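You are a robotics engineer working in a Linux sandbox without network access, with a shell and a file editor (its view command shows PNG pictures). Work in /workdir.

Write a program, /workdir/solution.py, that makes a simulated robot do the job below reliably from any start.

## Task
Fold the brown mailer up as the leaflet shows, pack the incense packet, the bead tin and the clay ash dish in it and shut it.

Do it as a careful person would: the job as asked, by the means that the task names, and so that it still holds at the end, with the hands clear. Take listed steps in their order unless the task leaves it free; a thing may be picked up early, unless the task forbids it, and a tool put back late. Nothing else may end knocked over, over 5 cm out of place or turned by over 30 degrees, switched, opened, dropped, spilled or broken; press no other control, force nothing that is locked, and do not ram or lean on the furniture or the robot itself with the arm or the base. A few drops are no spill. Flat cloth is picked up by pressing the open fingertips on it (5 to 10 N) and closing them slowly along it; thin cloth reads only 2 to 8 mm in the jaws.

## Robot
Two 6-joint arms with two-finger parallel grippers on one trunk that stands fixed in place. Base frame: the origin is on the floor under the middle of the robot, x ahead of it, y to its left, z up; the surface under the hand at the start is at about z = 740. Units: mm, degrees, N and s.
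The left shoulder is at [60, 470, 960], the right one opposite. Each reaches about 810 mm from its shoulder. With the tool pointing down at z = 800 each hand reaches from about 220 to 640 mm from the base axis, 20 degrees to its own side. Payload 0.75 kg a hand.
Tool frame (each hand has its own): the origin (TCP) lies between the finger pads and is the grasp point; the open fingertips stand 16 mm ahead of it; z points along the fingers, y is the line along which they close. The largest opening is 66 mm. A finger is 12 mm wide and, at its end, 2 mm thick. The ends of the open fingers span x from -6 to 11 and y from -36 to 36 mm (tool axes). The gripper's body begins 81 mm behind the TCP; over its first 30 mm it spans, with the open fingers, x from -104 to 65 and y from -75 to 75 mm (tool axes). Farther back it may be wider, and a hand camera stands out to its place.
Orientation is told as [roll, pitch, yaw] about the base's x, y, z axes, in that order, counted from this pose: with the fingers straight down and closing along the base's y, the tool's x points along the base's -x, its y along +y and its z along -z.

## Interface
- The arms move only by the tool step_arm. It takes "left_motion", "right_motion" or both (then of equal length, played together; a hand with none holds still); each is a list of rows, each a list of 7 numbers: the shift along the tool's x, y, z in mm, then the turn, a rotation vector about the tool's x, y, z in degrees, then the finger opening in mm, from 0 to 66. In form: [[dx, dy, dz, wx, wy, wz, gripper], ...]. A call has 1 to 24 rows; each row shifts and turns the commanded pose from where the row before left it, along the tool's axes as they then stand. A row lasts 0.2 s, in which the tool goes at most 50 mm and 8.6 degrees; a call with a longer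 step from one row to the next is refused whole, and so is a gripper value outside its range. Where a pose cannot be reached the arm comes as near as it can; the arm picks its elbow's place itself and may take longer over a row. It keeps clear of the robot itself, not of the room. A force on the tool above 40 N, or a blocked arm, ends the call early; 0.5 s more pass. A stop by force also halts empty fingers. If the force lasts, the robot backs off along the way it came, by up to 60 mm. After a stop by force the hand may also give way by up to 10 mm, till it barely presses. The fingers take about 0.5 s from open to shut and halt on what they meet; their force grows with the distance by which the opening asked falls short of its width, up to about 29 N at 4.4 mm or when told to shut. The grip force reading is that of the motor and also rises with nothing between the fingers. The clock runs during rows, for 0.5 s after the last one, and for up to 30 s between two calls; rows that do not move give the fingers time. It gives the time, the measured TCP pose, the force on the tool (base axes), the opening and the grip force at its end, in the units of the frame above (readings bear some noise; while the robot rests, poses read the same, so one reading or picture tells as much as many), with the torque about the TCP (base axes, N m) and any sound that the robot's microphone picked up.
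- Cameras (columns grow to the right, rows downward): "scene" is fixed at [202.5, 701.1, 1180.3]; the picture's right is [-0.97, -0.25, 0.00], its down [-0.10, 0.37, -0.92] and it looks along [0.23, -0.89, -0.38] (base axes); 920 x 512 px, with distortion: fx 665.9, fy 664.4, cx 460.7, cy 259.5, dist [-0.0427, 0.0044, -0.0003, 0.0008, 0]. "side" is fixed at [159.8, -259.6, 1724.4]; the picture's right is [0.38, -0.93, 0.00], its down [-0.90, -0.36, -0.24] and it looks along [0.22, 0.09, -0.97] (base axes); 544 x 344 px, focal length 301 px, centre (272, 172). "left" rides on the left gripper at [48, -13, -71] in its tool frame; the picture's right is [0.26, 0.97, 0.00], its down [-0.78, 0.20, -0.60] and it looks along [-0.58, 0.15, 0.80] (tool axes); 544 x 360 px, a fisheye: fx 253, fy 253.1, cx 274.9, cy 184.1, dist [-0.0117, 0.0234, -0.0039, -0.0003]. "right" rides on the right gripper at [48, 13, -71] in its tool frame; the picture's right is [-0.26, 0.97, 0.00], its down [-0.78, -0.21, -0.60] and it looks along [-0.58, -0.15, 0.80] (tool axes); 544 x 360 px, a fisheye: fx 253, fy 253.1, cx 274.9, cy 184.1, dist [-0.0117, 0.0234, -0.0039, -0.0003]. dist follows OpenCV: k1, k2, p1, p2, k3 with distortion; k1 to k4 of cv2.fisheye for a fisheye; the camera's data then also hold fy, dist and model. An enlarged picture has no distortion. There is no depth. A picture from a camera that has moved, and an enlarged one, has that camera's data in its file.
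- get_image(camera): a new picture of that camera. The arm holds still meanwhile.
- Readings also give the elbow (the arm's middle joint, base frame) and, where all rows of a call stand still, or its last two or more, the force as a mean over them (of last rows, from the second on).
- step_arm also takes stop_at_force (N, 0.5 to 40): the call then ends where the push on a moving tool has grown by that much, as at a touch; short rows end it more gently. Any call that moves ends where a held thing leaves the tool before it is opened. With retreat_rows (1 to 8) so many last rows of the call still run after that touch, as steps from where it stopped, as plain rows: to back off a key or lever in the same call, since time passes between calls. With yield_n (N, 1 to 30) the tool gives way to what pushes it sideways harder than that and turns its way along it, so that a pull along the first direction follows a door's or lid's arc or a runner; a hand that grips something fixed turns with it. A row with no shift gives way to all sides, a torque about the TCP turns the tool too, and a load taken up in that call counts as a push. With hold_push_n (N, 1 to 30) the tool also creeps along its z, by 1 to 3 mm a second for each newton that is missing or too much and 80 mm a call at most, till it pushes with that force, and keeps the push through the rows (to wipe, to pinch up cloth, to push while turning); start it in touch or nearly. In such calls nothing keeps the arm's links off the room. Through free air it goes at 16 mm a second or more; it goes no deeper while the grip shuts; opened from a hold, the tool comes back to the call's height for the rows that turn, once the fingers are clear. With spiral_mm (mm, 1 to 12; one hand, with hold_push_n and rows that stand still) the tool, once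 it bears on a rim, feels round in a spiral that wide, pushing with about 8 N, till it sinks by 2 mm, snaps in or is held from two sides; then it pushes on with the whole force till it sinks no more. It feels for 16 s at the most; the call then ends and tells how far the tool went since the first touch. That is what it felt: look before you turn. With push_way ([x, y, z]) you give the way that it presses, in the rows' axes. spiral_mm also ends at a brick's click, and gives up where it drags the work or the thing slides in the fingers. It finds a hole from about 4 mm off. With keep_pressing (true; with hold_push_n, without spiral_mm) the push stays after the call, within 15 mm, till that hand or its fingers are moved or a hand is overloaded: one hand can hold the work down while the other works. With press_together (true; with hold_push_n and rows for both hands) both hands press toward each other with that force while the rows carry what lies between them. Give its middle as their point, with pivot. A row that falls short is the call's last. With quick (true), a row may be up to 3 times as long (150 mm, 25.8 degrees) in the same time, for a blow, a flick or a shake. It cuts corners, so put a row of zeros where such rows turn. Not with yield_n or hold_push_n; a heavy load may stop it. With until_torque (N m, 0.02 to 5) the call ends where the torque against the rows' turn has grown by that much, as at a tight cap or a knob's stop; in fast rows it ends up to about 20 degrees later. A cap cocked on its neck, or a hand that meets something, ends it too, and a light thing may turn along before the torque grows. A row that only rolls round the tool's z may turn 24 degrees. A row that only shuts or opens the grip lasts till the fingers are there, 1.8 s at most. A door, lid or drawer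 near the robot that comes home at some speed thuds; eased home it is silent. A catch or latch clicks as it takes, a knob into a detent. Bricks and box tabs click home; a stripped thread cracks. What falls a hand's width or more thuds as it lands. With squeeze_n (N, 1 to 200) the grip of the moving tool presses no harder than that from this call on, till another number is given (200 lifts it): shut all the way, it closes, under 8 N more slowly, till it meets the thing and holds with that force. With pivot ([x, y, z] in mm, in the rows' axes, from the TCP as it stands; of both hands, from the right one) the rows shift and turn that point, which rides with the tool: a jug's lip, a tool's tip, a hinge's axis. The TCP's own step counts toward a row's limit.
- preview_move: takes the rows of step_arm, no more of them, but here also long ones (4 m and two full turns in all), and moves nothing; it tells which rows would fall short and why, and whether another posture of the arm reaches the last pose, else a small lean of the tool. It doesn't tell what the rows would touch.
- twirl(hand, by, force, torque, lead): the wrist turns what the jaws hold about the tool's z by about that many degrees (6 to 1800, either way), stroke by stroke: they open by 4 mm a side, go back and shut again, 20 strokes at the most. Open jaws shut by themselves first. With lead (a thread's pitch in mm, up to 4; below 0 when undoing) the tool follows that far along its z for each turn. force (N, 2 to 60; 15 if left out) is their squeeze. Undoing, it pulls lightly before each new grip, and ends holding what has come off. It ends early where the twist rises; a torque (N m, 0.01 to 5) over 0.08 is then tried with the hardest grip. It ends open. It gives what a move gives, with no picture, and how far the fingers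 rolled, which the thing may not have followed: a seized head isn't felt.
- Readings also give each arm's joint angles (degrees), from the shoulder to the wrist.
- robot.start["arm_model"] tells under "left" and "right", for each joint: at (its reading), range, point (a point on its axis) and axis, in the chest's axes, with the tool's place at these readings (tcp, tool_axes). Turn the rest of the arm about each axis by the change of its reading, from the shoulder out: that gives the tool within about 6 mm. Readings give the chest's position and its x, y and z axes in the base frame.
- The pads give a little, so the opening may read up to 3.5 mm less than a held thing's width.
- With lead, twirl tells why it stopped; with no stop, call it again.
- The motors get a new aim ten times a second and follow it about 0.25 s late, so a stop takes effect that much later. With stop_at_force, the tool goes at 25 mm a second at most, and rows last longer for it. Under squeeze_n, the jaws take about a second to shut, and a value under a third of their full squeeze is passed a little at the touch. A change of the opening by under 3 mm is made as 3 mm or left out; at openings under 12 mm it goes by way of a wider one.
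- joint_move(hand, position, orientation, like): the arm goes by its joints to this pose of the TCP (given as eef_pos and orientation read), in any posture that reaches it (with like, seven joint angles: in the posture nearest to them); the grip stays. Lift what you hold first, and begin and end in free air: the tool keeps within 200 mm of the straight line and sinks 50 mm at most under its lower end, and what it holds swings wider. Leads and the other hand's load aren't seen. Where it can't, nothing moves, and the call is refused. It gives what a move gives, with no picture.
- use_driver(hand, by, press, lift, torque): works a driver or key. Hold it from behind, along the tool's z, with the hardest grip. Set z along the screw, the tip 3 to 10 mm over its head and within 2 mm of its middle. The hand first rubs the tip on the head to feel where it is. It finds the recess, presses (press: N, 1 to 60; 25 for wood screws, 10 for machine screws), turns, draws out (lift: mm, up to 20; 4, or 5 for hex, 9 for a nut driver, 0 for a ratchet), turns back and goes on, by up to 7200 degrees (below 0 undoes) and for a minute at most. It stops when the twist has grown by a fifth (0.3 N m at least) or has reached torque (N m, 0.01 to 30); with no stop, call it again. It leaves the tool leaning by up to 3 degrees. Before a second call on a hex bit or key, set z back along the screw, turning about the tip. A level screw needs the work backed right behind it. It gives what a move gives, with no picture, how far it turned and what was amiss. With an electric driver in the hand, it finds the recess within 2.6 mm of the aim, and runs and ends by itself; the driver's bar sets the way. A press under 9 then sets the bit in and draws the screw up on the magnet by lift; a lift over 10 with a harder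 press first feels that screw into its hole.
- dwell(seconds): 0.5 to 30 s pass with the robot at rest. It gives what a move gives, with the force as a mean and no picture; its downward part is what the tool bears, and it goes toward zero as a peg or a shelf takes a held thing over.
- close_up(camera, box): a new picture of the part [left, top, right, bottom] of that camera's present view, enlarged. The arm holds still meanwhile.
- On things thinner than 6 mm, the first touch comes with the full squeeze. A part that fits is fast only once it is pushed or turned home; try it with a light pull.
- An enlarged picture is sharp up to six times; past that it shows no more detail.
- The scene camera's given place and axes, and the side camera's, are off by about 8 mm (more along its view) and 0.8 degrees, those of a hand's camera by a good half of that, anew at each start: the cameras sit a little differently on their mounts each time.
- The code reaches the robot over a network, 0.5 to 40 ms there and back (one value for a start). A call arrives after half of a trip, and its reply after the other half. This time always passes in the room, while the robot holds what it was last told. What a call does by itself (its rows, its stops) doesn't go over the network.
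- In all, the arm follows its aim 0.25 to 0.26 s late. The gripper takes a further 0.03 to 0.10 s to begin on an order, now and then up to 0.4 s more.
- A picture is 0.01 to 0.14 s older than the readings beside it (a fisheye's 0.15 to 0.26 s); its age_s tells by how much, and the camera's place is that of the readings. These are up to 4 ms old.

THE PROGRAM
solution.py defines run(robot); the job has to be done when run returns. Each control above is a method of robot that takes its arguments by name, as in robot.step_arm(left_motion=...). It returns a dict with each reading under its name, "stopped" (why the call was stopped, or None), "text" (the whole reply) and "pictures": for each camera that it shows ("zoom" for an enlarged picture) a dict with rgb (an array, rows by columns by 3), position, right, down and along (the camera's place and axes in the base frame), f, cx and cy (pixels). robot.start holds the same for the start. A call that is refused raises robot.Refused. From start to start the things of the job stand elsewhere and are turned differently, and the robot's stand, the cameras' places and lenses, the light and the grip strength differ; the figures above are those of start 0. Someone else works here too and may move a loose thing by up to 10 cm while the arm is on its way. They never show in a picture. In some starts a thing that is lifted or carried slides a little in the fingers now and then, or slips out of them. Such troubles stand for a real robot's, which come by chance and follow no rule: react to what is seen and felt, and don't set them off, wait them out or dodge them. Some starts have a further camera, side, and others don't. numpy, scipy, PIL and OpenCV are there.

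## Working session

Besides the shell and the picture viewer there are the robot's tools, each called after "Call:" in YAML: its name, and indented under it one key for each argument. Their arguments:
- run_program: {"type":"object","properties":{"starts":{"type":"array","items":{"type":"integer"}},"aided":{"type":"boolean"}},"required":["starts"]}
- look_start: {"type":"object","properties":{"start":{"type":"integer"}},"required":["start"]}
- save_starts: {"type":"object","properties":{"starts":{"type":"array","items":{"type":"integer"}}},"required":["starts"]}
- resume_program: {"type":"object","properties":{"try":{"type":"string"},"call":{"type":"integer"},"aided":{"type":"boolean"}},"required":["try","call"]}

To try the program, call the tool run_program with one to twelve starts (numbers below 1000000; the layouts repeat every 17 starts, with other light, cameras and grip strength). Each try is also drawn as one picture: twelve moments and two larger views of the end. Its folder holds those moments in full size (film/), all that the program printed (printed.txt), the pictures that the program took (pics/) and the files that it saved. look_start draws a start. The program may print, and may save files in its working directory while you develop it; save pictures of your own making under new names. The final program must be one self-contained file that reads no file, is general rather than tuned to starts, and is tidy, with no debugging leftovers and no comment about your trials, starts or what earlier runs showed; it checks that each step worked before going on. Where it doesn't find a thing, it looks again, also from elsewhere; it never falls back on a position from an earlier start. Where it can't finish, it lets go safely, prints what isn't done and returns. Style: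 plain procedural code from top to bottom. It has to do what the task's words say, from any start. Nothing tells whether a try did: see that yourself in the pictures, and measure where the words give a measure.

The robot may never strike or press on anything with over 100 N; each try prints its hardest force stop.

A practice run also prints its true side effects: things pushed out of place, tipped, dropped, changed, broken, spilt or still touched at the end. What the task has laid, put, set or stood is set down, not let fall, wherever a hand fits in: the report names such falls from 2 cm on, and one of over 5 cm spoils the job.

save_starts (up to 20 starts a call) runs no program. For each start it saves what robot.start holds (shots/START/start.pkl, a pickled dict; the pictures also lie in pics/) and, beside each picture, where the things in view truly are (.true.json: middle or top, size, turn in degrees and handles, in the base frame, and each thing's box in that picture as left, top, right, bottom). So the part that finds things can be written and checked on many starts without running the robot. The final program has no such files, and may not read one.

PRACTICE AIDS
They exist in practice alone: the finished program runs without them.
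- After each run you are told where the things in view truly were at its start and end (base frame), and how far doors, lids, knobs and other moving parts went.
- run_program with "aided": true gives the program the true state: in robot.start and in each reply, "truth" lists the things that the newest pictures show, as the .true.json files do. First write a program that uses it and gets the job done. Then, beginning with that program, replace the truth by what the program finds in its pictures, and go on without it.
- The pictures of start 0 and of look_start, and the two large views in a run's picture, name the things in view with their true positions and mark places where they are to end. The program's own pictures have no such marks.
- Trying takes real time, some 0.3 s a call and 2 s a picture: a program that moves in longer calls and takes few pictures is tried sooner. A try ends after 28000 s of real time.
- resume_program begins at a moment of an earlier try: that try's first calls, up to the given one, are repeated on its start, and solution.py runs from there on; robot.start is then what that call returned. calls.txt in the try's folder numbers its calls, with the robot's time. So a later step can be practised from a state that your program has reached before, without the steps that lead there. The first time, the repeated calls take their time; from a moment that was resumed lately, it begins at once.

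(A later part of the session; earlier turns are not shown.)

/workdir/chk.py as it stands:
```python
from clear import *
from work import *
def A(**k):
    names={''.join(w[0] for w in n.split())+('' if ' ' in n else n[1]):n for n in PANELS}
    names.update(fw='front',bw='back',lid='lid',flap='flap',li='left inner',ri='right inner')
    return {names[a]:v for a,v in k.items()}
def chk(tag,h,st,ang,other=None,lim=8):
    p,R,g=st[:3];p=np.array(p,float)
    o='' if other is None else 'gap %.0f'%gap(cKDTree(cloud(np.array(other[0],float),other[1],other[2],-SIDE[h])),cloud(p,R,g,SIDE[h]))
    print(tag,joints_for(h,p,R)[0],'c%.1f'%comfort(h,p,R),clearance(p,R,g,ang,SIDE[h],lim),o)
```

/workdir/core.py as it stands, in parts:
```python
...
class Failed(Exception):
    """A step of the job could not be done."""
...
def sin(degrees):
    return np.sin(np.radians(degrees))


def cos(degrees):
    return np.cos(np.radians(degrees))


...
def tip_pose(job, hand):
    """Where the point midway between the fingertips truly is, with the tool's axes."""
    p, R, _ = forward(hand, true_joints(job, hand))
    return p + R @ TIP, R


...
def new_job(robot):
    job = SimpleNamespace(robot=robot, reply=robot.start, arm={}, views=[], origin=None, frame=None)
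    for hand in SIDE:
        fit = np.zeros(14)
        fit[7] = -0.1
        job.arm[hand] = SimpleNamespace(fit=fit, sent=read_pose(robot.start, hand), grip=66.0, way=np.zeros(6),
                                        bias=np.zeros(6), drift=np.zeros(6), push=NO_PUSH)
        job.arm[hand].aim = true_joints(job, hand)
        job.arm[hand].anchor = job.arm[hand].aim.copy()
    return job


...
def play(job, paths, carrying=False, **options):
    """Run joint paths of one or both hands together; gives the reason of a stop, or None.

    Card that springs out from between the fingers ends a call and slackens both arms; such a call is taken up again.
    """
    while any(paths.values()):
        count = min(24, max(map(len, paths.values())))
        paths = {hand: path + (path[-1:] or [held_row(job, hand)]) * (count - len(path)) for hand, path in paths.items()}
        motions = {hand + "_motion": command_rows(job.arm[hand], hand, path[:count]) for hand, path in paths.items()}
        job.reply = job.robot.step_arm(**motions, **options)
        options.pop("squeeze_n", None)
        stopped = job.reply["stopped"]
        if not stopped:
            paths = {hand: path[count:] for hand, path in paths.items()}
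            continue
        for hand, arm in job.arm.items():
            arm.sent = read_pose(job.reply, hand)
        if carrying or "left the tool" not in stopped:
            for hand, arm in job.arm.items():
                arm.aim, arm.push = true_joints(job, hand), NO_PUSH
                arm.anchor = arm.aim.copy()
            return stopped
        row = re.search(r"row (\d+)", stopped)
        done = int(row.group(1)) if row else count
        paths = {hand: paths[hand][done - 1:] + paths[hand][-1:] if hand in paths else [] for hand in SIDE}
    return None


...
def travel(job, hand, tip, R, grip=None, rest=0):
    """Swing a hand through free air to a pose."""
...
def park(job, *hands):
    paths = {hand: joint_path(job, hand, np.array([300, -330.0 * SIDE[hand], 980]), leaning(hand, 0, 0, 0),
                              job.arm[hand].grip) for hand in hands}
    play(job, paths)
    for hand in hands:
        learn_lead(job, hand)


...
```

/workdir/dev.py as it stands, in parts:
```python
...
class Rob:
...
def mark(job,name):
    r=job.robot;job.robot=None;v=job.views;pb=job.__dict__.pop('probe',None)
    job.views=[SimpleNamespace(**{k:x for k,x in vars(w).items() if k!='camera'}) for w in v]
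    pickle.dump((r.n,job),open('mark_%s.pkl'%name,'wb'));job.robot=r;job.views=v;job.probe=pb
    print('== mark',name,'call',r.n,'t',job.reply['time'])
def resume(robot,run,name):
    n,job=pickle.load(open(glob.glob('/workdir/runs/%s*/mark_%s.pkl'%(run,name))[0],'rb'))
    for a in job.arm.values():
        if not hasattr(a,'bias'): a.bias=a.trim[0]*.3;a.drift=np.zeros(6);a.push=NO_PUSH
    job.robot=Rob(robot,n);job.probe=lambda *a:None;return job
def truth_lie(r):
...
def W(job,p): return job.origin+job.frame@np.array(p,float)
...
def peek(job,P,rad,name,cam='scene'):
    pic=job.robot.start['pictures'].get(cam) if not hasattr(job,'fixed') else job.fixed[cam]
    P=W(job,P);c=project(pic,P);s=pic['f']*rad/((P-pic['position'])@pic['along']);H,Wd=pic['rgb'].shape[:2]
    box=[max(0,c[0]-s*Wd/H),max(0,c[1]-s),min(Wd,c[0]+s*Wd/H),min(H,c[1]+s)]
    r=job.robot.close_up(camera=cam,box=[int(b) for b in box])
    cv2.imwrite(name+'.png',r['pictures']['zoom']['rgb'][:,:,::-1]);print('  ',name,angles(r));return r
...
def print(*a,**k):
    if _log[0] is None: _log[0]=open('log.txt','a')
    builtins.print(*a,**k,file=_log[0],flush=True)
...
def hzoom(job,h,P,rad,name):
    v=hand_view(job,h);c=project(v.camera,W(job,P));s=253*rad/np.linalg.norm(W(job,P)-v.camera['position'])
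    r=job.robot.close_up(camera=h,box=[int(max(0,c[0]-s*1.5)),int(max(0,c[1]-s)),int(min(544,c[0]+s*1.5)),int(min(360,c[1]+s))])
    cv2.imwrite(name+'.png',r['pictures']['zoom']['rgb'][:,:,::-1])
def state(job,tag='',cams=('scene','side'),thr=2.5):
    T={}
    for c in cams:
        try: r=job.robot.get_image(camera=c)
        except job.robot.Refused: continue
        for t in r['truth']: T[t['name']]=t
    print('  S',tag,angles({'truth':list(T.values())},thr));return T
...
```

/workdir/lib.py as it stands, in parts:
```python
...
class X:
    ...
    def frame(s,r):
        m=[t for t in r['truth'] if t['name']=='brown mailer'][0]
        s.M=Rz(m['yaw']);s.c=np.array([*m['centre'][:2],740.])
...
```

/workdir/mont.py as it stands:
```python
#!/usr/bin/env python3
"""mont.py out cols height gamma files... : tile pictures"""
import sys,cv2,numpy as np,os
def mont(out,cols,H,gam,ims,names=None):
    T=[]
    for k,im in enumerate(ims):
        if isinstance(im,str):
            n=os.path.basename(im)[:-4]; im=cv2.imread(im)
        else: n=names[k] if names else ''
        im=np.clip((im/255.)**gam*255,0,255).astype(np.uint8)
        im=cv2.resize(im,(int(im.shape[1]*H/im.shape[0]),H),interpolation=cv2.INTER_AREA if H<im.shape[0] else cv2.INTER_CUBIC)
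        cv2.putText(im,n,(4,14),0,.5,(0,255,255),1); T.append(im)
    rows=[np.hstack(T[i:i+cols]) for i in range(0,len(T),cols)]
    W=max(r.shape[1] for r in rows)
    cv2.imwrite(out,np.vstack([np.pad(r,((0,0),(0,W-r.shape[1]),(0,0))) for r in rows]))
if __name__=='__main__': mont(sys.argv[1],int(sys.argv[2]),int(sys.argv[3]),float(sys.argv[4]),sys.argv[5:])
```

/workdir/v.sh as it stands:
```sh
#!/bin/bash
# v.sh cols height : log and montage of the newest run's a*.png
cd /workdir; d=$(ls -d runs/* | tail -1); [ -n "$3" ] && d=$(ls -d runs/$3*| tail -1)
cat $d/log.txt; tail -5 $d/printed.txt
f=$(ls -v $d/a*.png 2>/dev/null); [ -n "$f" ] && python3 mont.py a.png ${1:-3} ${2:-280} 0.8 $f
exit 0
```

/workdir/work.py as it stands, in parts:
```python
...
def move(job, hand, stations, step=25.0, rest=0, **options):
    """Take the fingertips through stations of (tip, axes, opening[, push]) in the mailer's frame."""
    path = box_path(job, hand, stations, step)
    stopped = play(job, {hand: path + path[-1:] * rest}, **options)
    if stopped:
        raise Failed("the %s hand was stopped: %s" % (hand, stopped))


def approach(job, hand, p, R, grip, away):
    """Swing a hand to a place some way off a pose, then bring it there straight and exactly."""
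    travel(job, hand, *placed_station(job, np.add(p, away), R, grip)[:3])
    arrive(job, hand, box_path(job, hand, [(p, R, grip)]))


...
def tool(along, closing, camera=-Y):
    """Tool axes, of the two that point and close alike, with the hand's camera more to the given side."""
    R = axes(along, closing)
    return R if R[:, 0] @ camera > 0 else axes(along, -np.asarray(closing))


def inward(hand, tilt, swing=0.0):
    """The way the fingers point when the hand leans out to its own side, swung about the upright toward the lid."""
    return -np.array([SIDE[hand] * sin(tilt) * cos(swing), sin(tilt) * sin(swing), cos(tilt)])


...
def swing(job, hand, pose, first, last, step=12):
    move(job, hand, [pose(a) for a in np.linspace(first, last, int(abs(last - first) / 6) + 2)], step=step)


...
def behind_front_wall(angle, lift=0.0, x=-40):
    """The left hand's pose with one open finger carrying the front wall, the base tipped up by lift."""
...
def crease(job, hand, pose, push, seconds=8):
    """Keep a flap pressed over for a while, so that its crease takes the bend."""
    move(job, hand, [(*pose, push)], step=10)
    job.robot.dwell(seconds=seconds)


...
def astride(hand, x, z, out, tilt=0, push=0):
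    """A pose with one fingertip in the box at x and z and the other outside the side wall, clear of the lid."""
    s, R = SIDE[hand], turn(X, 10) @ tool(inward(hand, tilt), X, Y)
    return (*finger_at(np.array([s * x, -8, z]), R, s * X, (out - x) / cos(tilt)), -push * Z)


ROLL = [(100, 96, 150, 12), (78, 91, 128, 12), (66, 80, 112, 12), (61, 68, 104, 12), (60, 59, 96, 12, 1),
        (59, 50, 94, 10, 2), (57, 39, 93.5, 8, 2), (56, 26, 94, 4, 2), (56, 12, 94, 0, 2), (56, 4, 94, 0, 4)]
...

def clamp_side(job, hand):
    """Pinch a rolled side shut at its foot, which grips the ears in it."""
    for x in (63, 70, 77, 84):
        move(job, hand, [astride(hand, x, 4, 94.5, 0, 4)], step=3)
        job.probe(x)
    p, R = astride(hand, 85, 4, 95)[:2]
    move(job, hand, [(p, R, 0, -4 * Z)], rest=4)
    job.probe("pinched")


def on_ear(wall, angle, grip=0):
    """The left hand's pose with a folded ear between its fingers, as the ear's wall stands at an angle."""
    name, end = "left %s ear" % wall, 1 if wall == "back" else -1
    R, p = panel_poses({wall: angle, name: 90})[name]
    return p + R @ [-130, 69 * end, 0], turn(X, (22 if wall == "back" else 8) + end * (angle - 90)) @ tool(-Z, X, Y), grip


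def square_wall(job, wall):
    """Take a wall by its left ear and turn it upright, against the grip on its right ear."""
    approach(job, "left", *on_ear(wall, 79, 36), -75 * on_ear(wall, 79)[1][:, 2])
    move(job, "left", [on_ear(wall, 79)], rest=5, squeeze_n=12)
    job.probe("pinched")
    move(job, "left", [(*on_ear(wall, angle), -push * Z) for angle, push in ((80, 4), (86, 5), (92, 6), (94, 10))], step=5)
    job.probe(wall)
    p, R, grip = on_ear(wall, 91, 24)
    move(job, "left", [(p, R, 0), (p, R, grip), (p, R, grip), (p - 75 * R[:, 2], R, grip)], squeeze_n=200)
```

View /workdir/a.png

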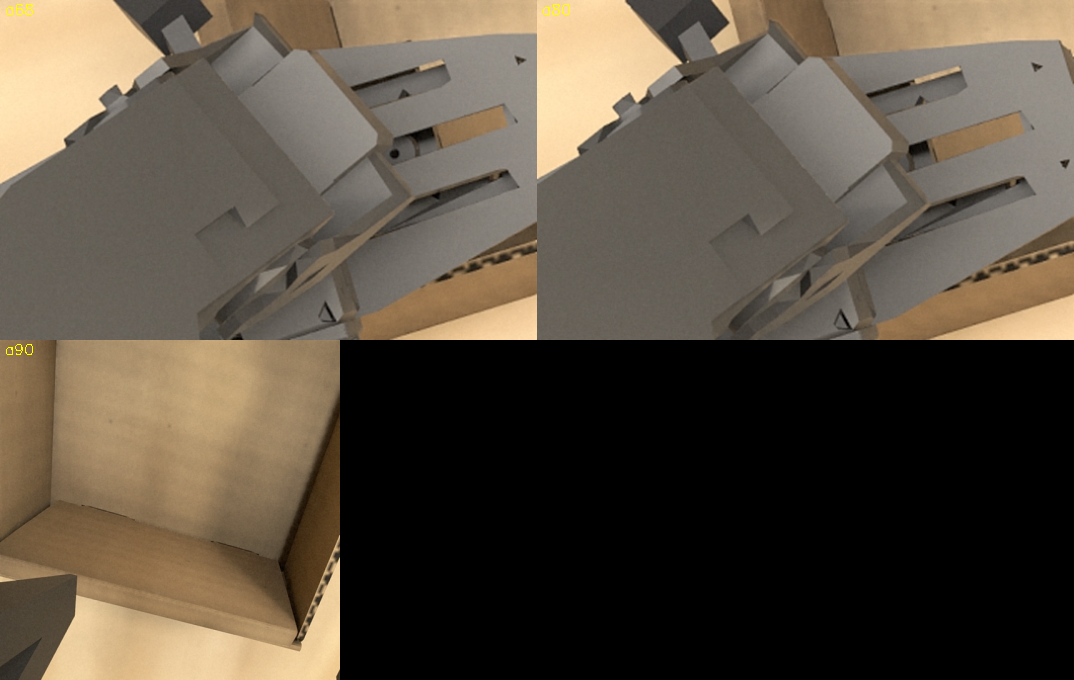

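```bash
cd /workdir && python3 -c "
import cv2
a=cv2.imread('runs/057_start4/a90.png');print(a.shape)
h,w=a.shape[:2];c=a[int(h*.42):int(h*.72),int(w*.1):int(w*.9)]
c=cv2.resize(c,None,fx=1100/c.shape[1],fy=1100/c.shape[1],interpolation=cv2.INTER_CUBIC)
import numpy as np
c=np.clip((c.astype(float)-40)*1.8,0,255).astype('uint8')
b=cv2.imread('blank_raw.png');print(b.shape)
cv2.imwrite('a.png',c)"
```

```text
(544, 544, 3)
(1360, 1568, 3)
```

View /workdir/a.png

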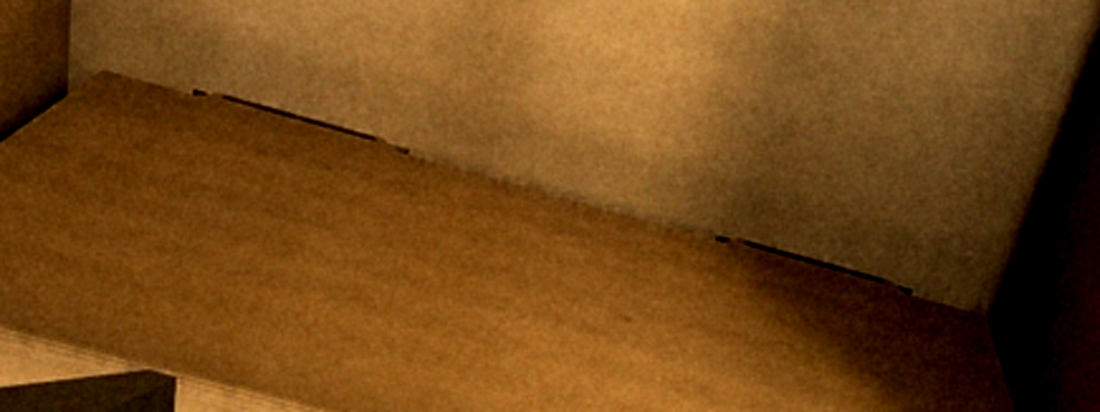

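```bash
cd /workdir && cat >> dev.py <<'E'
def tab(job,t,h='left',cam='scene'):
    r=job.robot.get_image(camera=cam);sh=lambda n:''.join(w[0] for w in n[13:].split())
    d={sh(t['name']):t['now'] for t in r['truth'] if 'now' in t and 'mailer' in t['name']};c=h[0]
    o,t_,i=[d.get(c+k,np.nan) for k in('ow','wt','iw')];x=93.2+63*cos(o)+7*cos(o+t_)+64*cos(o+t_+i);z=1.45+63*sin(o)+7*sin(o+t_)+64*sin(o+t_+i)
    q=job.reply;print(t,o,t_,i,'tab %.2f %.2f'%(x,z),'at',job.frame.T@(tip_pose(job,h)[0]-job.origin),'F',job.frame.T@q[h+'_wrist_force'],'g',q[h+'_opening'],q[h+'_grip_force'],[l for l in q['text'].split('\n') if not l.startswith(('left','right','chest','time'))] or '')
E
cat > solution.py <<'E'
import sys; sys.path.insert(0,'/workdir')
from dev import *
def run(robot):
    job=resume(robot,'055_start4','lpinch');k=[0]
    job.fixed=pickle.load(open('/workdir/shots/4/start.pkl','rb'))['pictures']
    p,R=astride('left',85,4,95)[:2]
    move(job,'left',[(p,R,20),(p,R,20),(p+20*Z,R,20)],step=6);tab(job,'up')
    move(job,'left',[(p+20*Z,R,0)],rest=6,squeeze_n=8);tab(job,'pinch')
    for z,f in((19,4),(17,8),(14,12),(10,16),(6,18),(2,18)):
        move(job,'left',[(p+z*Z,R,0,-f*Z)],step=3,rest=1);tab(job,z)
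    move(job,'left',[(p,R,0),(p,R,40),(p,R,40)]);move(job,'left',[(p-85*R[:,2],R,40)],squeeze_n=200);tab(job,'open')
    travel(job,'left',W(job,[-40,-30,110]),job.frame@tool(inward('left',0),Y,X),66,rest=2)
    hzoom(job,'left',[-84,0,3],45,'a90');tab(job,'end')
E
```

```text
(no output)
```

Call:
resume_program:
  try: "055_start4"
  call: 330
  aided: true

```text
start 4: the program ran to its end; ended at 569 s after 24 calls; force stops 0; side effects: mailer is still touched; mailer right side is still touched; mailer right inner is still touched; picture: runs/058_start4/film.png
truly, at the start (base frame, mm): brown mailer middle [373.0, -67.0, 741.0], turned -77.0 degrees; incense packet middle [321.0, -357.0, 749.0], turned 145.0 degrees; brown mailer inside top [377.0, -66.0, 743.0], turned -77.0 degrees; bead tin middle [567.0, 291.0, 749.0], turned 32.0 degrees; clay ash dish middle [567.0, -237.0, 748.0], turned -143.0 degrees; brown mailer left outer wall middle [345.0, 55.0, 741.0], turned to -0.0 degrees (shut 90.0, open 0.0); brown mailer left wall top middle [337.0, 89.0, 741.0], turned to 0.0 degrees (shut 90.0, open 0.0); brown mailer left inner wall middle [329.0, 122.0, 741.0], turned to 0.0 degrees (shut 90.0, open 0.0); brown mailer left back ear middle [429.0, 63.0, 741.0], turned to 0.0 degrees (shut 90.0, open 0.0); brown mailer left front ear middle [265.0, 25.0, 741.0], turned to -0.0 degrees (shut 90.0, open 0.0); brown mailer right front ear middle [317.0, -197.0, 741.0], turned to -0.0 degrees (shut 90.0, open 0.0); brown mailer right wall top middle [410.0, -222.0, 741.0], turned to 0.0 degrees (shut 90.0, open 0.0); brown mailer right outer wall middle [402.0, -188.0, 741.0], turned to -0.0 degrees (shut 90.0, open 0.0); brown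 mailer right inner wall middle [418.0, -256.0, 741.0], turned to 0.0 degrees (shut 90.0, open 0.0); brown mailer back wall middle [457.0, -47.0, 741.0], turned to -0.0 degrees (shut 90.0, open 0.0); brown mailer front wall middle [290.0, -86.0, 741.0], turned to 0.0 degrees (shut 90.0, open 0.0)
truly, at the end (base frame, mm): brown mailer middle [371.0, 20.0, 741.0], turned -89.0 degrees; incense packet middle [321.0, -357.0, 749.0], turned 145.0 degrees; brown mailer inside top [375.0, 20.0, 743.0], turned -89.0 degrees; bead tin middle [567.0, 291.0, 749.0], turned 32.0 degrees; clay ash dish middle [567.0, -237.0, 748.0], turned -143.0 degrees; brown mailer right outer wall middle [373.0, -73.0, 773.0], turned to 90.4 degrees (shut 90.0, open 0.0); brown mailer right inner wall middle [373.0, -67.0, 777.0], turned to 118.5 degrees (shut 90.0, open 0.0); brown mailer right back ear middle [403.0, -69.0, 771.0], turned to 89.9 degrees (shut 90.0, open 0.0); brown mailer right wall top middle [373.0, -70.0, 806.0], turned to 61.1 degrees (shut 90.0, open 0.0); brown mailer left wall top middle [369.0, 110.0, 805.0], turned to 80.6 degrees (shut 90.0, open 0.0); brown mailer lid middle [424.0, 21.0, 857.0], turned to -0.5 degrees (shut 90.0, open 0.0); brown mailer front wall middle [317.0, 18.0, 773.0], turned to 89.9 degrees (shut 90.0, open 0.0); brown mailer left lid wing middle [422.0, 126.0, 857.0], turned to -0.1 degrees (shut 90.0, open 0.0); brown mailer left front ear middle [339.0, 109.0, 772.0], turned to 89.5 degrees (shut 90.0, open 0.0); brown mailer left inner wall middle [369.0, 106.0, 775.0], turned to 98.7 degrees (shut 90.0, open 0.0); brown mailer left outer wall middle [369.0, 113.0, 773.0], turned to 89.6 degrees (shut 90.0, open 0.0)
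truly, parts that move: brown mailer left outer wall turns from 90 (shut) to 0 (open) degrees: -0 at the start, -0 to 90 on the way, 89.6 at the end; brown mailer left wall top turns from 90 (shut) to 0 (open) degrees: 0 at the start, 0 to 80.6 on the way, 80.6 at the end; brown mailer left inner wall turns from 90 (shut) to 0 (open) degrees: 0 at the start, 0 to 110.6 on the way, 98.7 at the end; brown mailer left back ear turns from 90 (shut) to 0 (open) degrees: 0 at the start, 0 to 89.5 on the way, 89.5 at the end; brown mailer left front ear turns from 90 (shut) to 0 (open) degrees: -0 at the start, -0 to 89.5 on the way, 89.5 at the end; brown mailer right front ear turns from 90 (shut) to 0 (open) degrees: -0 at the start, -0 to 90 on the way, 89.9 at the end; brown mailer right wall top turns from 90 (shut) to 0 (open) degrees: 0 at the start, 0 to 61.1 on the way, 61.1 at the end; brown mailer right outer wall turns from 90 (shut) to 0 (open) degrees: -0 at the start, -0 to 90.4 on the way, 90.4 at the end
```

```bash
cd /workdir && ./v.sh 1 500 | cut -c1-250
```

```text
up 89.9 69.4 109.2 tab 85.09 2.95 at [-90.8  -5.9  23.2] F [-0.1 -0.4 -1.2] g 20.1 0.0 
pinch 90.0 70.6 109.5 tab 86.71 2.78 at [-89.6  -5.4  24.9] F [ 1.4 -0.7 -0.1] g 9.0 5.4 
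19 90.0 71.8 108.3 tab 86.66 2.64 at [-89.6  -5.1  23.9] F [-1.9 -1.8  5.2] g 9.0 5.8 
   [337] heard: click, click
17 89.7 80.5 99.9 tab 86.74 1.64 at [-89.8  -5.   22.4] F [-1.4 -1.7  8.1] g 9.3 6.0 ['heard: click, click']
14 89.7 80.6 99.8 tab 86.74 1.63 at [-90.   -4.7  17.3] F [5.9 2.6 8.6] g 9.3 6.4 
10 89.7 80.6 99.8 tab 86.74 1.63 at [-90.1  -7.1  10. ] F [6.7 2.7 8.4] g 9.3 6.4 
6 89.7 80.6 99.7 tab 86.63 1.63 at [-90.2  -8.4   5. ] F [5.8 2.1 8.4] g 9.3 6.2 
2 89.7 80.6 99.7 tab 86.63 1.63 at [-90.2  -8.4   3.9] F [ 3.4  0.3 15.2] g 9.0 6.0 
open 89.6 80.6 98.7 tab 85.51 1.65 at [-90.5 -20.9  87.5] F [ 0.5 -0.2 -2.7] g 40.0 0.0 
end 89.6 80.6 98.7 tab 85.51 1.65 at [-41.9 -27.6 110.9] F [-3.2 -2.5 -0.1] g 66.0 0.1 
```

```bash
cd /workdir && python3 - <<'E'
s=open('core.py').read()
s=s.replace('''        options.pop("squeeze_n", None)
''','''        job.clicks += job.reply["text"].count("click")
        options.pop("squeeze_n", None)
''').replace("views=[], origin=None, frame=None)","views=[], origin=None, frame=None, clicks=0)")
open('core.py','w').write(s)
s=open('dev.py').read()
s=s.replace("job.robot=Rob(robot,n);","job.__dict__.setdefault('clicks',0);job.robot=Rob(robot,n);")
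open('dev.py','w').write(s)
s=open('work.py').read()
a=s.index('def clamp_side');b=s.index('def on_ear')
s=s[:a]+'''def clamp_side(job, hand):
    """Pinch a rolled side shut at its foot, which grips the ears in it, and press the mailer on the table."""
    move(job, hand, [astride(hand, 84, 4, 94.5, 0, 4)], step=2, squeeze_n=200)
    p, R = astride(hand, 85, 4, 95)[:2]
    move(job, hand, [(p, R, 0, -4 * Z)], rest=3)
    move(job, hand, [(p, R, 0, -20 * Z)], squeeze_n=9)
    job.probe("clamped")


def seat_side(job, hand):
    """From the clamp, take the side higher up and wipe it down till its tabs click into their slots."""
    p, R = astride(hand, 85, 4, 95)[:2]
    before = job.clicks
    for squeeze in (9, 14, 22):
        move(job, hand, [(p, R, 0), (p, R, 14), (p, R, 14), (p + 13 * Z, R, 14)], step=6)
        job.probe("up")
        move(job, hand, [(p + 13 * Z, R, 0)], rest=5, squeeze_n=squeeze)
        job.probe("pinch")
        move(job, hand, [(p + 11 * Z, R, 0, -10 * Z), (p, R, 0, -20 * Z)], step=3, rest=1)
        job.probe("wiped")
        if job.clicks > before:
            return
    raise Failed("the tabs of the %s side did not click home" % hand)


def release_side(job, hand):
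    p, R = astride(hand, 85, 4, 95)[:2]
    move(job, hand, [(p, R, 0), (p, R, 30), (p, R, 30), (p - 90 * R[:, 2], R, 30)], squeeze_n=200)


'''+s[b:]
open('work.py','w').write(s)
E
cat > solution.py <<'E'
import sys; sys.path.insert(0,'/workdir')
from dev import *
def run(robot):
    job=resume(robot,'055_start4','lnear');k=[0]
    job.fixed=pickle.load(open('/workdir/shots/4/start.pkl','rb'))['pictures']
    job.probe=lambda t:tab(job,t)
    clamp_side(job,'left');seat_side(job,'left')
    job.probe=lambda t:tab(job,t,'right','side')
    seat_side(job,'right')
    release_side(job,'right');release_side(job,'left');park(job,'left','right');state(job)
    mark(job,'sides')
    peek(job,[0,30,60],150,'a1');peek(job,[0,30,60],130,'a2','side')
E
```

```text
(no output)
```

Call:
resume_program:
  try: "055_start4"
  call: 319
  aided: true

```text
start 4: the program crashed; ended at 574 s after 29 calls; force stops 0; side effects: mailer is still touched; mailer right side is still touched; mailer right inner is still touched; mailer left side is still touched; mailer left inner is still touched; picture: runs/059_start4/film.png
truly, at the start (base frame, mm): brown mailer middle [373.0, -67.0, 741.0], turned -77.0 degrees; incense packet middle [321.0, -357.0, 749.0], turned 145.0 degrees; brown mailer inside top [377.0, -66.0, 743.0], turned -77.0 degrees; bead tin middle [567.0, 291.0, 749.0], turned 32.0 degrees; clay ash dish middle [567.0, -237.0, 748.0], turned -143.0 degrees; brown mailer left outer wall middle [345.0, 55.0, 741.0], turned to -0.0 degrees (shut 90.0, open 0.0); brown mailer left wall top middle [337.0, 89.0, 741.0], turned to 0.0 degrees (shut 90.0, open 0.0); brown mailer left inner wall middle [329.0, 122.0, 741.0], turned to 0.0 degrees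 (shut 90.0, open 0.0); brown mailer left back ear middle [429.0, 63.0, 741.0], turned to 0.0 degrees (shut 90.0, open 0.0); brown mailer left front ear middle [265.0, 25.0, 741.0], turned to -0.0 degrees (shut 90.0, open 0.0); brown mailer right front ear middle [317.0, -197.0, 741.0], turned to -0.0 degrees (shut 90.0, open 0.0); brown mailer right wall top middle [410.0, -222.0, 741.0], turned to 0.0 degrees (shut 90.0, open 0.0); brown mailer right outer wall middle [402.0, -188.0, 741.0], turned to -0.0 degrees (shut 90.0, open 0.0); brown mailer right inner wall middle [418.0, -256.0, 741.0], turned to 0.0 degrees (shut 90.0, open 0.0); brown mailer back wall middle [457.0, -47.0, 741.0], turned to -0.0 degrees (shut 90.0, open 0.0); brown mailer front wall middle [290.0, -86.0, 741.0], turned to 0.0 degrees (shut 90.0, open 0.0)
truly, at the end (base frame, mm): brown mailer middle [370.0, 20.0, 741.0], turned -88.0 degrees; incense packet middle [321.0, -357.0, 749.0], turned 145.0 degrees; brown mailer inside top [374.0, 21.0, 743.0], turned -88.0 degrees; bead tin middle [567.0, 291.0, 749.0], turned 32.0 degrees; clay ash dish middle [567.0, -237.0, 748.0], turned -143.0 degrees; brown mailer right front ear middle [342.0, -70.0, 772.0], turned to 89.9 degrees (shut 90.0, open 0.0); brown mailer right outer wall middle [373.0, -73.0, 773.0], turned to 90.4 degrees (shut 90.0, open 0.0); brown mailer left front ear middle [338.0, 110.0, 772.0], turned to 89.5 degrees (shut 90.0, open 0.0); brown mailer right inner wall middle [372.0, -66.0, 777.0], turned to 118.8 degrees (shut 90.0, open 0.0); brown mailer left outer wall middle [368.0, 114.0, 773.0], turned to 89.7 degrees (shut 90.0, open 0.0); brown mailer left inner wall middle [368.0, 107.0, 774.0], turned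 to 98.5 degrees (shut 90.0, open 0.0); brown mailer right wall top middle [372.0, -69.0, 806.0], turned to 60.8 degrees (shut 90.0, open 0.0); brown mailer left back ear middle [397.0, 111.0, 771.0], turned to 89.5 degrees (shut 90.0, open 0.0); brown mailer right back ear middle [402.0, -69.0, 771.0], turned to 89.9 degrees (shut 90.0, open 0.0); brown mailer left wall top middle [368.0, 111.0, 805.0], turned to 81.8 degrees (shut 90.0, open 0.0); brown mailer front wall middle [316.0, 19.0, 773.0], turned to 89.9 degrees (shut 90.0, open 0.0)
truly, parts that move: brown mailer left outer wall turns from 90 (shut) to 0 (open) degrees: -0 at the start, -0 to 90.1 on the way, 89.7 at the end; brown mailer left wall top turns from 90 (shut) to 0 (open) degrees: 0 at the start, 0 to 98.6 on the way, 81.8 at the end; brown mailer left inner wall turns from 90 (shut) to 0 (open) degrees: 0 at the start, 0 to 110.1 on the way, 98.5 at the end; brown mailer left back ear turns from 90 (shut) to 0 (open) degrees: 0 at the start, 0 to 89.7 on the way, 89.5 at the end; brown mailer left front ear turns from 90 (shut) to 0 (open) degrees: -0 at the start, -0 to 89.5 on the way, 89.5 at the end; brown mailer right front ear turns from 90 (shut) to 0 (open) degrees: -0 at the start, -0 to 90 on the way, 89.9 at the end; brown mailer right wall top turns from 90 (shut) to 0 (open) degrees: 0 at the start, 0 to 61.8 on the way, 60.8 at the end; brown mailer right outer wall turns from 90 (shut) to 0 (open) degrees: -0 at the start, -0 to 90.4 on the way, 90.4 at the end
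Traceback (most recent call last):
  File "solution.py", line 9, in run
    seat_side(job,'right')
    ~~~~~~~~~^^^^^^^^^^^^^
  File "/workdir/work.py", line 327, in seat_side
    raise Failed("the tabs of the %s side did not click home" % hand)
core.Failed: the tabs of the right side did not click home
```

```bash
cd /workdir && ./v.sh 2 340 | cut -c1-250
```

```text
   [320] STOP stopped in row 8 (left hand): the held thing left the tool; the commanded pose is now the measured one
clamped 90.0 70.7 109.4 tab 86.71 2.76 at [-90.3  -5.7   4.3] F [5.6 3.7 9.5] g 8.7 9.9 
up 89.9 69.2 109.6 tab 85.32 2.96 at [-91.2  -6.2  15.5] F [ 3.   1.6 -3.2] g 13.9 0.8 
pinch 90.0 70.9 109.2 tab 86.70 2.74 at [-90.   -6.6  17.2] F [ 4.3  1.9 -0.3] g 8.4 18.6 
   [329] heard: click, click
wiped 89.7 81.8 98.5 tab 86.61 1.48 at [-90.7  -6.7   4. ] F [ 1.7 -0.3 17.8] g 9.0 8.5 ['heard: click, click']
up 90.4 57.6 119.9 tab 84.48 4.20 at [92.7 -9.5 14.6] F [-2.9  0.9 -2.6] g 13.9 1.1 
pinch 90.4 59.2 120.3 tab 86.61 3.99 at [91.7 -9.6 15.4] F [-3.   1.2 -0.2] g 8.4 19.8 
wiped 90.4 60.9 118.7 tab 86.62 3.81 at [ 92.1 -10.    3.5] F [ 1.8 -1.7 21.2] g 9.0 8.2 
up 90.4 57.9 120.6 tab 85.58 4.14 at [ 93.8 -10.6  11.7] F [-2.3  0.9 -3.4] g 14.3 0.8 
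pinch 90.4 59.2 120.4 tab 86.72 3.99 at [ 92.1 -10.9  13. ] F [-3.7  1.5 -0.1] g 8.4 18.8 
wiped 90.3 61.8 117.9 tab 86.68 3.72 at [ 92.3 -10.    3.3] F [ 2.2 -1.1 21.2] g 8.7 12.8 
up 90.3 56.3 119.5 tab 82.67 4.45 at [ 91.2 -10.5  13.5] F [-2.6  0.9 -2.3] g 13.9 1.1 
pinch 90.4 58.9 120.7 tab 86.74 4.02 at [ 92.  -10.3  13.6] F [-2.9  0.5 -0.1] g 8.4 20.4 
wiped 90.4 60.8 118.8 tab 86.63 3.82 at [92.  -9.5  9.2] F [ 5.6 -4.6 28.1] g 8.7 21.3 
    seat_side(job,'right')
    ~~~~~~~~~^^^^^^^^^^^^^
  File "/workdir/work.py", line 327, in seat_side
    raise Failed("the tabs of the %s side did not click home" % hand)
core.Failed: the tabs of the right side did not click home
```

View /workdir/a.png

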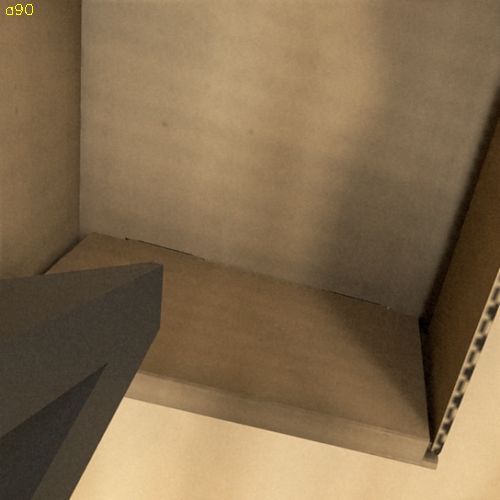

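```bash
cd /workdir && python3 - <<'E'
s=open('work.py').read()
a=s.index('def release_side')
s=s[:a]+'''def press_top(job, hand):
    """From the clamp, bend the top of a side right down with the flat of a finger, then go back to the floor."""
    p, R = astride(hand, 85, 4, 95)[:2]
    move(job, hand, [(p, R, 0), astride(hand, 72, 8, 95), astride(hand, 66, 45, 95.5, 8), astride(hand, 72, 66, 95.5, 30),
                     astride(hand, 77, 70, 95.5, 48)], step=10, squeeze_n=200)
    job.probe("above")
    for z, push in ((62, 4), (58, 12), (55, 22)):
        move(job, hand, [astride(hand, 77, z, 95, 48, push)], step=4)
        job.probe(z)
    job.robot.dwell(seconds=3)
    move(job, hand, [astride(hand, 76, 62, 95.5, 46), astride(hand, 62, 52, 95, 20), *[astride(hand, *s) for s in ROLL[-4:]]], step=8)
    job.probe("down")


'''+s[a:]
open('work.py','w').write(s)
E
cat > t1.py <<'E'
from chk import *
ears=dict(lfe=90,lbe=90,rfe=90,rbe=90)
hold=astride('left',85,4,95)
for st in [(66,45,95.5,8),(72,66,95.5,30),(77,70,95.5,48),(77,58,95,48),(62,52,95,20)]: chk(st,'right',astride('right',*st),A(fw=91,bw=91,ro=90,rt=60,ri=80,lo=90,lt=80,li=100,**ears),hold)
E
python3 t1.py
cat > solution.py <<'E'
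import sys; sys.path.insert(0,'/workdir')
from dev import *
def run(robot):
    job=resume(robot,'055_start4','lnear');k=[0]
    job.fixed=pickle.load(open('/workdir/shots/4/start.pkl','rb'))['pictures']
    clamp_side(job,'left');seat_side(job,'left');mark(job,'lseated')
    job.probe=lambda t:tab(job,t,'right','side')
    press_top(job,'right');clamp_side(job,'right')
    seat_side(job,'right')
    release_side(job,'right');release_side(job,'left');park(job,'left','right');state(job)
    mark(job,'sides')
    peek(job,[0,30,60],150,'a1');peek(job,[0,30,60],130,'a2','side')
E
```

```text
(66, 45, 95.5, 8) [  57   35   91   -6   42 -120] c2.3 ['f+/right front ear 5(d8)', 'f+/right back ear 8(d8)', 'f+/right outer 2(d8)', 'f+/right top 5(d23)', 'f-/right inner 3(d8)'] gap 42
(72, 66, 95.5, 30) [  50   28  108   39   19 -167] c-0.5 ['f+/right outer 5(d8)', 'f+/right top 7(d8)', 'cam/right wing 7(d86)'] gap inf
(77, 70, 95.5, 48) [ 44  30 116 106  28 122] c1.5 ['f+/right outer 7(d8)', 'f-/right top 7(d8)', 'f-/right inner 6(d8)'] gap inf
(77, 58, 95, 48) [ 44  32 116 109  29 119] c1.6 ['f+/right outer 6(d8)', 'f-/right outer 4(d18)', 'f-/right top -3(d16)', 'f-/right inner -8(d8)'] gap inf
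(62, 52, 95, 20) [  54   31  100    9   27 -135] c1.1 ['f+/right front ear 6(d8)', 'f+/right back ear 7(d8)', 'f+/right outer 3(d8)', 'cam/right wing 8(d86)'] gap 66
```

Call:
resume_program:
  try: "055_start4"
  call: 319
  aided: true

```text
start 4: the program crashed; ended at 591 s after 39 calls; force stops 0; side effects: mailer is still touched; mailer right side is still touched; mailer right inner is still touched; mailer left side is still touched; mailer left inner is still touched; picture: runs/060_start4/film.png
truly, at the start (base frame, mm): brown mailer middle [373.0, -67.0, 741.0], turned -77.0 degrees; incense packet middle [321.0, -357.0, 749.0], turned 145.0 degrees; brown mailer inside top [377.0, -66.0, 743.0], turned -77.0 degrees; bead tin middle [567.0, 291.0, 749.0], turned 32.0 degrees; clay ash dish middle [567.0, -237.0, 748.0], turned -143.0 degrees; brown mailer left outer wall middle [345.0, 55.0, 741.0], turned to -0.0 degrees (shut 90.0, open 0.0); brown mailer left wall top middle [337.0, 89.0, 741.0], turned to 0.0 degrees (shut 90.0, open 0.0); brown mailer left inner wall middle [329.0, 122.0, 741.0], turned to 0.0 degrees (shut 90.0, open 0.0); brown mailer left back ear middle [429.0, 63.0, 741.0], turned to 0.0 degrees (shut 90.0, open 0.0); brown mailer left front ear middle [265.0, 25.0, 741.0], turned to -0.0 degrees (shut 90.0, open 0.0); brown mailer right front ear middle [317.0, -197.0, 741.0], turned to -0.0 degrees (shut 90.0, open 0.0); brown mailer right wall top middle [410.0, -222.0, 741.0], turned to 0.0 degrees (shut 90.0, open 0.0); brown mailer right outer wall middle [402.0, -188.0, 741.0], turned to -0.0 degrees (shut 90.0, open 0.0); brown mailer right inner wall middle [418.0, -256.0, 741.0], turned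 to 0.0 degrees (shut 90.0, open 0.0); brown mailer back wall middle [457.0, -47.0, 741.0], turned to -0.0 degrees (shut 90.0, open 0.0); brown mailer front wall middle [290.0, -86.0, 741.0], turned to 0.0 degrees (shut 90.0, open 0.0)
truly, at the end (base frame, mm): brown mailer middle [369.0, 22.0, 741.0], turned -91.0 degrees; incense packet middle [321.0, -357.0, 749.0], turned 145.0 degrees; brown mailer inside top [373.0, 22.0, 743.0], turned -91.0 degrees; bead tin middle [567.0, 291.0, 749.0], turned 32.0 degrees; clay ash dish middle [567.0, -237.0, 748.0], turned -143.0 degrees; brown mailer right inner wall middle [367.0, -65.0, 777.0], turned to 119.6 degrees (shut 90.0, open 0.0); brown mailer right outer wall middle [367.0, -71.0, 773.0], turned to 90.4 degrees (shut 90.0, open 0.0); brown mailer left front ear middle [340.0, 113.0, 772.0], turned to 89.5 degrees (shut 90.0, open 0.0); brown mailer left outer wall middle [370.0, 116.0, 773.0], turned to 89.7 degrees (shut 90.0, open 0.0); brown mailer right front ear middle [337.0, -67.0, 772.0], turned to 90.0 degrees (shut 90.0, open 0.0); brown mailer left inner wall middle [370.0, 109.0, 774.0], turned to 98.6 degrees (shut 90.0, open 0.0); brown mailer right wall top middle [367.0, -67.0, 806.0], turned to 60.0 degrees (shut 90.0, open 0.0); brown mailer right back ear middle [397.0, -68.0, 771.0], turned to 90.0 degrees (shut 90.0, open 0.0); brown mailer left back ear middle [400.0, 112.0, 771.0], turned to 89.5 degrees (shut 90.0, open 0.0); brown mailer left wall top middle [370.0, 112.0, 805.0], turned to 81.8 degrees (shut 90.0, open 0.0); brown mailer front wall middle [315.0, 23.0, 773.0], turned to 89.9 degrees (shut 90.0, open 0.0)
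truly, parts that move: brown mailer left outer wall turns from 90 (shut) to 0 (open) degrees: -0 at the start, -0 to 90.3 on the way, 89.7 at the end; brown mailer left wall top turns from 90 (shut) to 0 (open) degrees: 0 at the start, 0 to 98.6 on the way, 81.8 at the end; brown mailer left inner wall turns from 90 (shut) to 0 (open) degrees: 0 at the start, 0 to 110.4 on the way, 98.6 at the end; brown mailer left back ear turns from 90 (shut) to 0 (open) degrees: 0 at the start, 0 to 89.8 on the way, 89.5 at the end; brown mailer left front ear turns from 90 (shut) to 0 (open) degrees: -0 at the start, -0 to 89.5 on the way, 89.5 at the end; brown mailer right front ear turns from 90 (shut) to 0 (open) degrees: -0 at the start, -0 to 90 on the way, 90 at the end; brown mailer right wall top turns from 90 (shut) to 0 (open) degrees: 0 at the start, 0 to 61.2 on the way, 60 at the end; brown mailer right outer wall turns from 90 (shut) to 0 (open) degrees: -0 at the start, -0 to 90.4 on the way, 90.4 at the end
Traceback (most recent call last):
  File "solution.py", line 9, in run
    seat_side(job,'right')
    ~~~~~~~~~^^^^^^^^^^^^^
  File "/workdir/work.py", line 327, in seat_side
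    raise Failed("the tabs of the %s side did not click home" % hand)
core.Failed: the tabs of the right side did not click home
```

```bash
cd /workdir && ./v.sh 2 340 | cut -c1-250
```

```text
   [325] heard: click, click
== mark lseated call 325 t 549.3
   [326] SHORT ['right hand out of reach, approached as far as the arm can: row 17 (row 17: joint 6 at its end (1 is at the shoulder); short by 4.0 mm and 3.0 degrees)']
above 88.1 40.4 91.5 tab 41.90 28.76 at [85.6 -8.6 56.9] F [-1.8  2.7 -3.1] g 26.0 2.2 
62 89.4 38.6 84.7 tab 35.69 35.39 at [85.5 -7.1 57.8] F [ 2.5 -1.8  0.4] g 25.7 1.5 
58 85.9 43.8 87.5 tab 42.26 30.98 at [88.9 -6.5 53.1] F [0.6 0.2 2.1] g 25.4 1.1 
55 86.2 35.0 105.2 tab 49.61 23.95 at [91.9 -6.9 49.5] F [-5.9  3.9  6. ] g 26.7 3.8 
down 88.0 48.4 102.9 tab 57.65 14.21 at [81.5 10.  35.1] F [20.7 -6.7 23.3] g 37.2 0.5 
clamped 90.4 60.5 119.1 tab 86.64 3.85 at [91.5  1.9 30.4] F [-12.    7.4  11.7] g 13.3 8.8 
up 90.4 56.8 121.2 tab 85.09 4.27 at [91.2 -1.8 34.3] F [ 2.8 -1.6  0.1] g 14.6 5.3 
pinch 90.4 59.4 120.1 tab 86.60 3.97 at [91.5 -1.9 34.7] F [ 2.4 -0.3 -0.7] g 13.6 7.1 
wiped 90.4 61.0 118.7 tab 86.73 3.80 at [92.5 -4.6 24.3] F [-13.1   4.8  13.7] g 14.3 9.3 
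up 90.4 60.2 119.4 tab 86.66 3.88 at [90.7 -4.8 32. ] F [ 3.4 -1.2  1.8] g 13.3 27.9 
pinch 90.4 60.0 119.5 tab 86.56 3.91 at [89.9 -4.6 34.5] F [ 2.1 -1.1 -0.4] g 12.7 14.2 
wiped 90.4 60.8 118.9 tab 86.74 3.82 at [92.8 -6.8 24. ] F [-11.3   5.1  16.2] g 13.9 13.9 
up 90.4 59.8 119.8 tab 86.69 3.93 at [90.8 -5.  32.7] F [ 3.3 -2.8  2.7] g 12.7 29.3 
pinch 90.4 59.3 120.2 tab 86.60 3.98 at [90.3 -4.9 32.9] F [ 3.7 -2.5  2.2] g 12.4 29.1 
wiped 90.4 60.0 119.6 tab 86.67 3.91 at [92.5 -6.8 23.8] F [-8.8  5.1 17.2] g 13.6 29.3 
    seat_side(job,'right')
    ~~~~~~~~~^^^^^^^^^^^^^
  File "/workdir/work.py", line 327, in seat_side
    raise Failed("the tabs of the %s side did not click home" % hand)
core.Failed: the tabs of the right side did not click home
```

```bash
cd /workdir && python3 - <<'E'
s=open('work.py').read()
a=s.index('def press_top');b=s.index('def release_side')
s=s[:a]+s[b:]
open('work.py','w').write(s)
E
cat > solution.py <<'E'
import sys; sys.path.insert(0,'/workdir')
from dev import *
def run(robot):
    job=resume(robot,'041_start4','loose');k=[0]
    def pr(t):
        r=job.robot.get_image(camera='scene');sh=lambda n:''.join(w[0] for w in n[13:].split())
        d={sh(t['name']):t['now'] for t in r['truth'] if 'now' in t and 'mailer' in t['name']}
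        print(t,[(k,d.get(k)) for k in ('fw','lfe','rfe')],job.frame.T@(tip_pose(job,'left')[0]-job.origin),job.frame.T@job.reply['left_wrist_force'])
    p, R, grip = behind_front_wall(20)
    approach(job, "left", p - 8 * Y, R, grip, 50 * Z)
    swing(job, "left", behind_front_wall, 20, 130)
    for F,secs,a in ((13,8,140),(22,8,143),(32,8,146),(32,30,146),(32,8,146)):
        swing(job, "left", behind_front_wall, 110, 138)
        crease(job, "left", behind_front_wall(a), F * np.array([0, sin(20), -cos(20)]),secs);pr((F,secs))
        swing(job, "left", behind_front_wall, 134, 68);job.robot.dwell(seconds=3);pr('rest')
    job.robot.dwell(seconds=30);pr('later')
    state(job)
E
```

```text
(no output)
```

Call:
resume_program:
  try: "041_start4"
  call: 124
  aided: true

```text
start 4: the program ran to its end; ended at 364 s after 45 calls; force stops 0; side effects: mailer right side is still touched; picture: runs/061_start4/film.png
truly, at the start (base frame, mm): brown mailer middle [373.0, -67.0, 741.0], turned -77.0 degrees; incense packet middle [321.0, -357.0, 749.0], turned 145.0 degrees; brown mailer inside top [377.0, -66.0, 743.0], turned -77.0 degrees; bead tin middle [567.0, 291.0, 749.0], turned 32.0 degrees; clay ash dish middle [567.0, -237.0, 748.0], turned -143.0 degrees; brown mailer left outer wall middle [345.0, 55.0, 741.0], turned to -0.0 degrees (shut 90.0, open 0.0); brown mailer left wall top middle [337.0, 89.0, 741.0], turned to 0.0 degrees (shut 90.0, open 0.0); brown mailer left inner wall middle [329.0, 122.0, 741.0], turned to 0.0 degrees (shut 90.0, open 0.0); brown mailer left back ear middle [429.0, 63.0, 741.0], turned to 0.0 degrees (shut 90.0, open 0.0); brown mailer left front ear middle [265.0, 25.0, 741.0], turned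 to -0.0 degrees (shut 90.0, open 0.0); brown mailer right front ear middle [317.0, -197.0, 741.0], turned to -0.0 degrees (shut 90.0, open 0.0); brown mailer right wall top middle [410.0, -222.0, 741.0], turned to 0.0 degrees (shut 90.0, open 0.0); brown mailer right outer wall middle [402.0, -188.0, 741.0], turned to -0.0 degrees (shut 90.0, open 0.0); brown mailer right inner wall middle [418.0, -256.0, 741.0], turned to 0.0 degrees (shut 90.0, open 0.0); brown mailer back wall middle [457.0, -47.0, 741.0], turned to -0.0 degrees (shut 90.0, open 0.0); brown mailer front wall middle [290.0, -86.0, 741.0], turned to 0.0 degrees (shut 90.0, open 0.0)
truly, at the end (base frame, mm): brown mailer middle [374.0, 22.0, 742.0], turned -89.0 degrees; incense packet middle [321.0, -357.0, 749.0], turned 145.0 degrees; brown mailer inside top [378.0, 22.0, 743.0], turned -89.0 degrees; bead tin middle [567.0, 291.0, 749.0], turned 32.0 degrees; clay ash dish middle [567.0, -237.0, 748.0], turned -143.0 degrees; brown mailer right wall top middle [375.0, -138.0, 741.0], turned to 1.4 degrees (shut 90.0, open 0.0); brown mailer right outer wall middle [375.0, -103.0, 741.0], turned to -0.2 degrees (shut 90.0, open 0.0); brown mailer right inner wall middle [376.0, -171.0, 750.0], turned to 13.9 degrees (shut 90.0, open 0.0); brown mailer front wall middle [324.0, 22.0, 772.0], turned to 96.9 degrees (shut 90.0, open 0.0); brown mailer left front ear middle [307.0, 129.0, 773.0], turned to -42.7 degrees (shut 90.0, open 0.0); brown mailer right front ear middle [308.0, -86.0, 773.0], turned to -42.7 degrees (shut 90.0, open 0.0); brown mailer right back ear middle [456.0, -91.0, 754.0], turned to 0.2 degrees (shut 90.0, open 0.0); brown mailer left outer wall middle [373.0, 147.0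, 742.0], turned to 0.1 degrees (shut 90.0, open 0.0); brown mailer left wall top middle [372.0, 182.0, 742.0], turned to -0.5 degrees (shut 90.0, open 0.0); brown mailer back wall middle [457.0, 23.0, 755.0], turned to 25.1 degrees (shut 90.0, open 0.0); brown mailer left back ear middle [454.0, 137.0, 754.0], turned to 0.1 degrees (shut 90.0, open 0.0)
truly, parts that move: brown mailer left outer wall turns from 90 (shut) to 0 (open) degrees: -0 at the start, -0.2 to 0.1 on the way, 0.1 at the end; brown mailer left wall top turns from 90 (shut) to 0 (open) degrees: 0 at the start, -0.8 to 1.4 on the way, -0.5 at the end; brown mailer left inner wall turns from 90 (shut) to 0 (open) degrees: 0 at the start, 0 to 39.6 on the way, 14.1 at the end; brown mailer left back ear turns from 90 (shut) to 0 (open) degrees: 0 at the start, 0 to 0.1 on the way, 0.1 at the end; brown mailer left front ear turns from 90 (shut) to 0 (open) degrees: -0 at the start, -74.8 to 0.1 on the way, -42.7 at the end; brown mailer right front ear turns from 90 (shut) to 0 (open) degrees: -0 at the start, -74.8 to 0.1 on the way, -42.7 at the end; brown mailer right wall top turns from 90 (shut) to 0 (open) degrees: 0 at the start, -0.9 to 1.4 on the way, 1.4 at the end; brown mailer right outer wall turns from 90 (shut) to 0 (open) degrees: -0 at the start, -0.2 to 2.1 on the way, -0.2 at the end
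```

```bash
cd /workdir && ./v.sh 2 340 | cut -c1-250
```

```text
(13, 8) [('fw', 139.9), ('lfe', -7.0), ('rfe', -7.0)] [-35.9  10.8  31.3] [ 2.  -4.1  7.4]
rest [('fw', 82.5), ('lfe', -1.1), ('rfe', -1.1)] [-39.2 -46.6  37.8] [ 4.1  2.7 -1.4]
(22, 8) [('fw', 147.3), ('lfe', -25.3), ('rfe', -25.3)] [-37.7  14.4  29.6] [ 1.1 -8.3 17.6]
rest [('fw', 87.5), ('lfe', -10.6), ('rfe', -10.6)] [-38.8 -46.9  37.7] [ 2.8  1.9 -0.3]
(32, 8) [('fw', 160.3), ('lfe', -69.8), ('rfe', -69.8)] [-39.3  16.8  25.6] [  0.4 -10.5  23. ]
rest [('fw', 94.2), ('lfe', -34.4), ('rfe', -34.4)] [-38.7 -46.7  37.6] [ 4.3  1.8 -0.8]
(32, 30) [('fw', 161.6), ('lfe', -74.8), ('rfe', -74.8)] [-43.   19.   21.5] [ 1.7 -8.2 20.8]
rest [('fw', 96.9), ('lfe', -42.7), ('rfe', -42.7)] [-38.9 -46.5  37.2] [ 3.   2.7 -1.2]
(32, 8) [('fw', 161.5), ('lfe', -74.6), ('rfe', -74.6)] [-43.8  20.5  19.7] [ 3.7 -6.7 17.5]
rest [('fw', 96.9), ('lfe', -42.7), ('rfe', -42.7)] [-38.6 -47.4  37.8] [ 3.2  3.1 -1.6]
later [('fw', 96.9), ('lfe', -42.7), ('rfe', -42.7)] [-38.6 -47.4  37.8] [ 3.2  3.1 -1.6]
  S  riw=13.9 fw=96.9 lfe=-42.7 rfe=-42.7 bw=25.1 [([374.0, 22.0, 742.0], -89.0, 0)]
```

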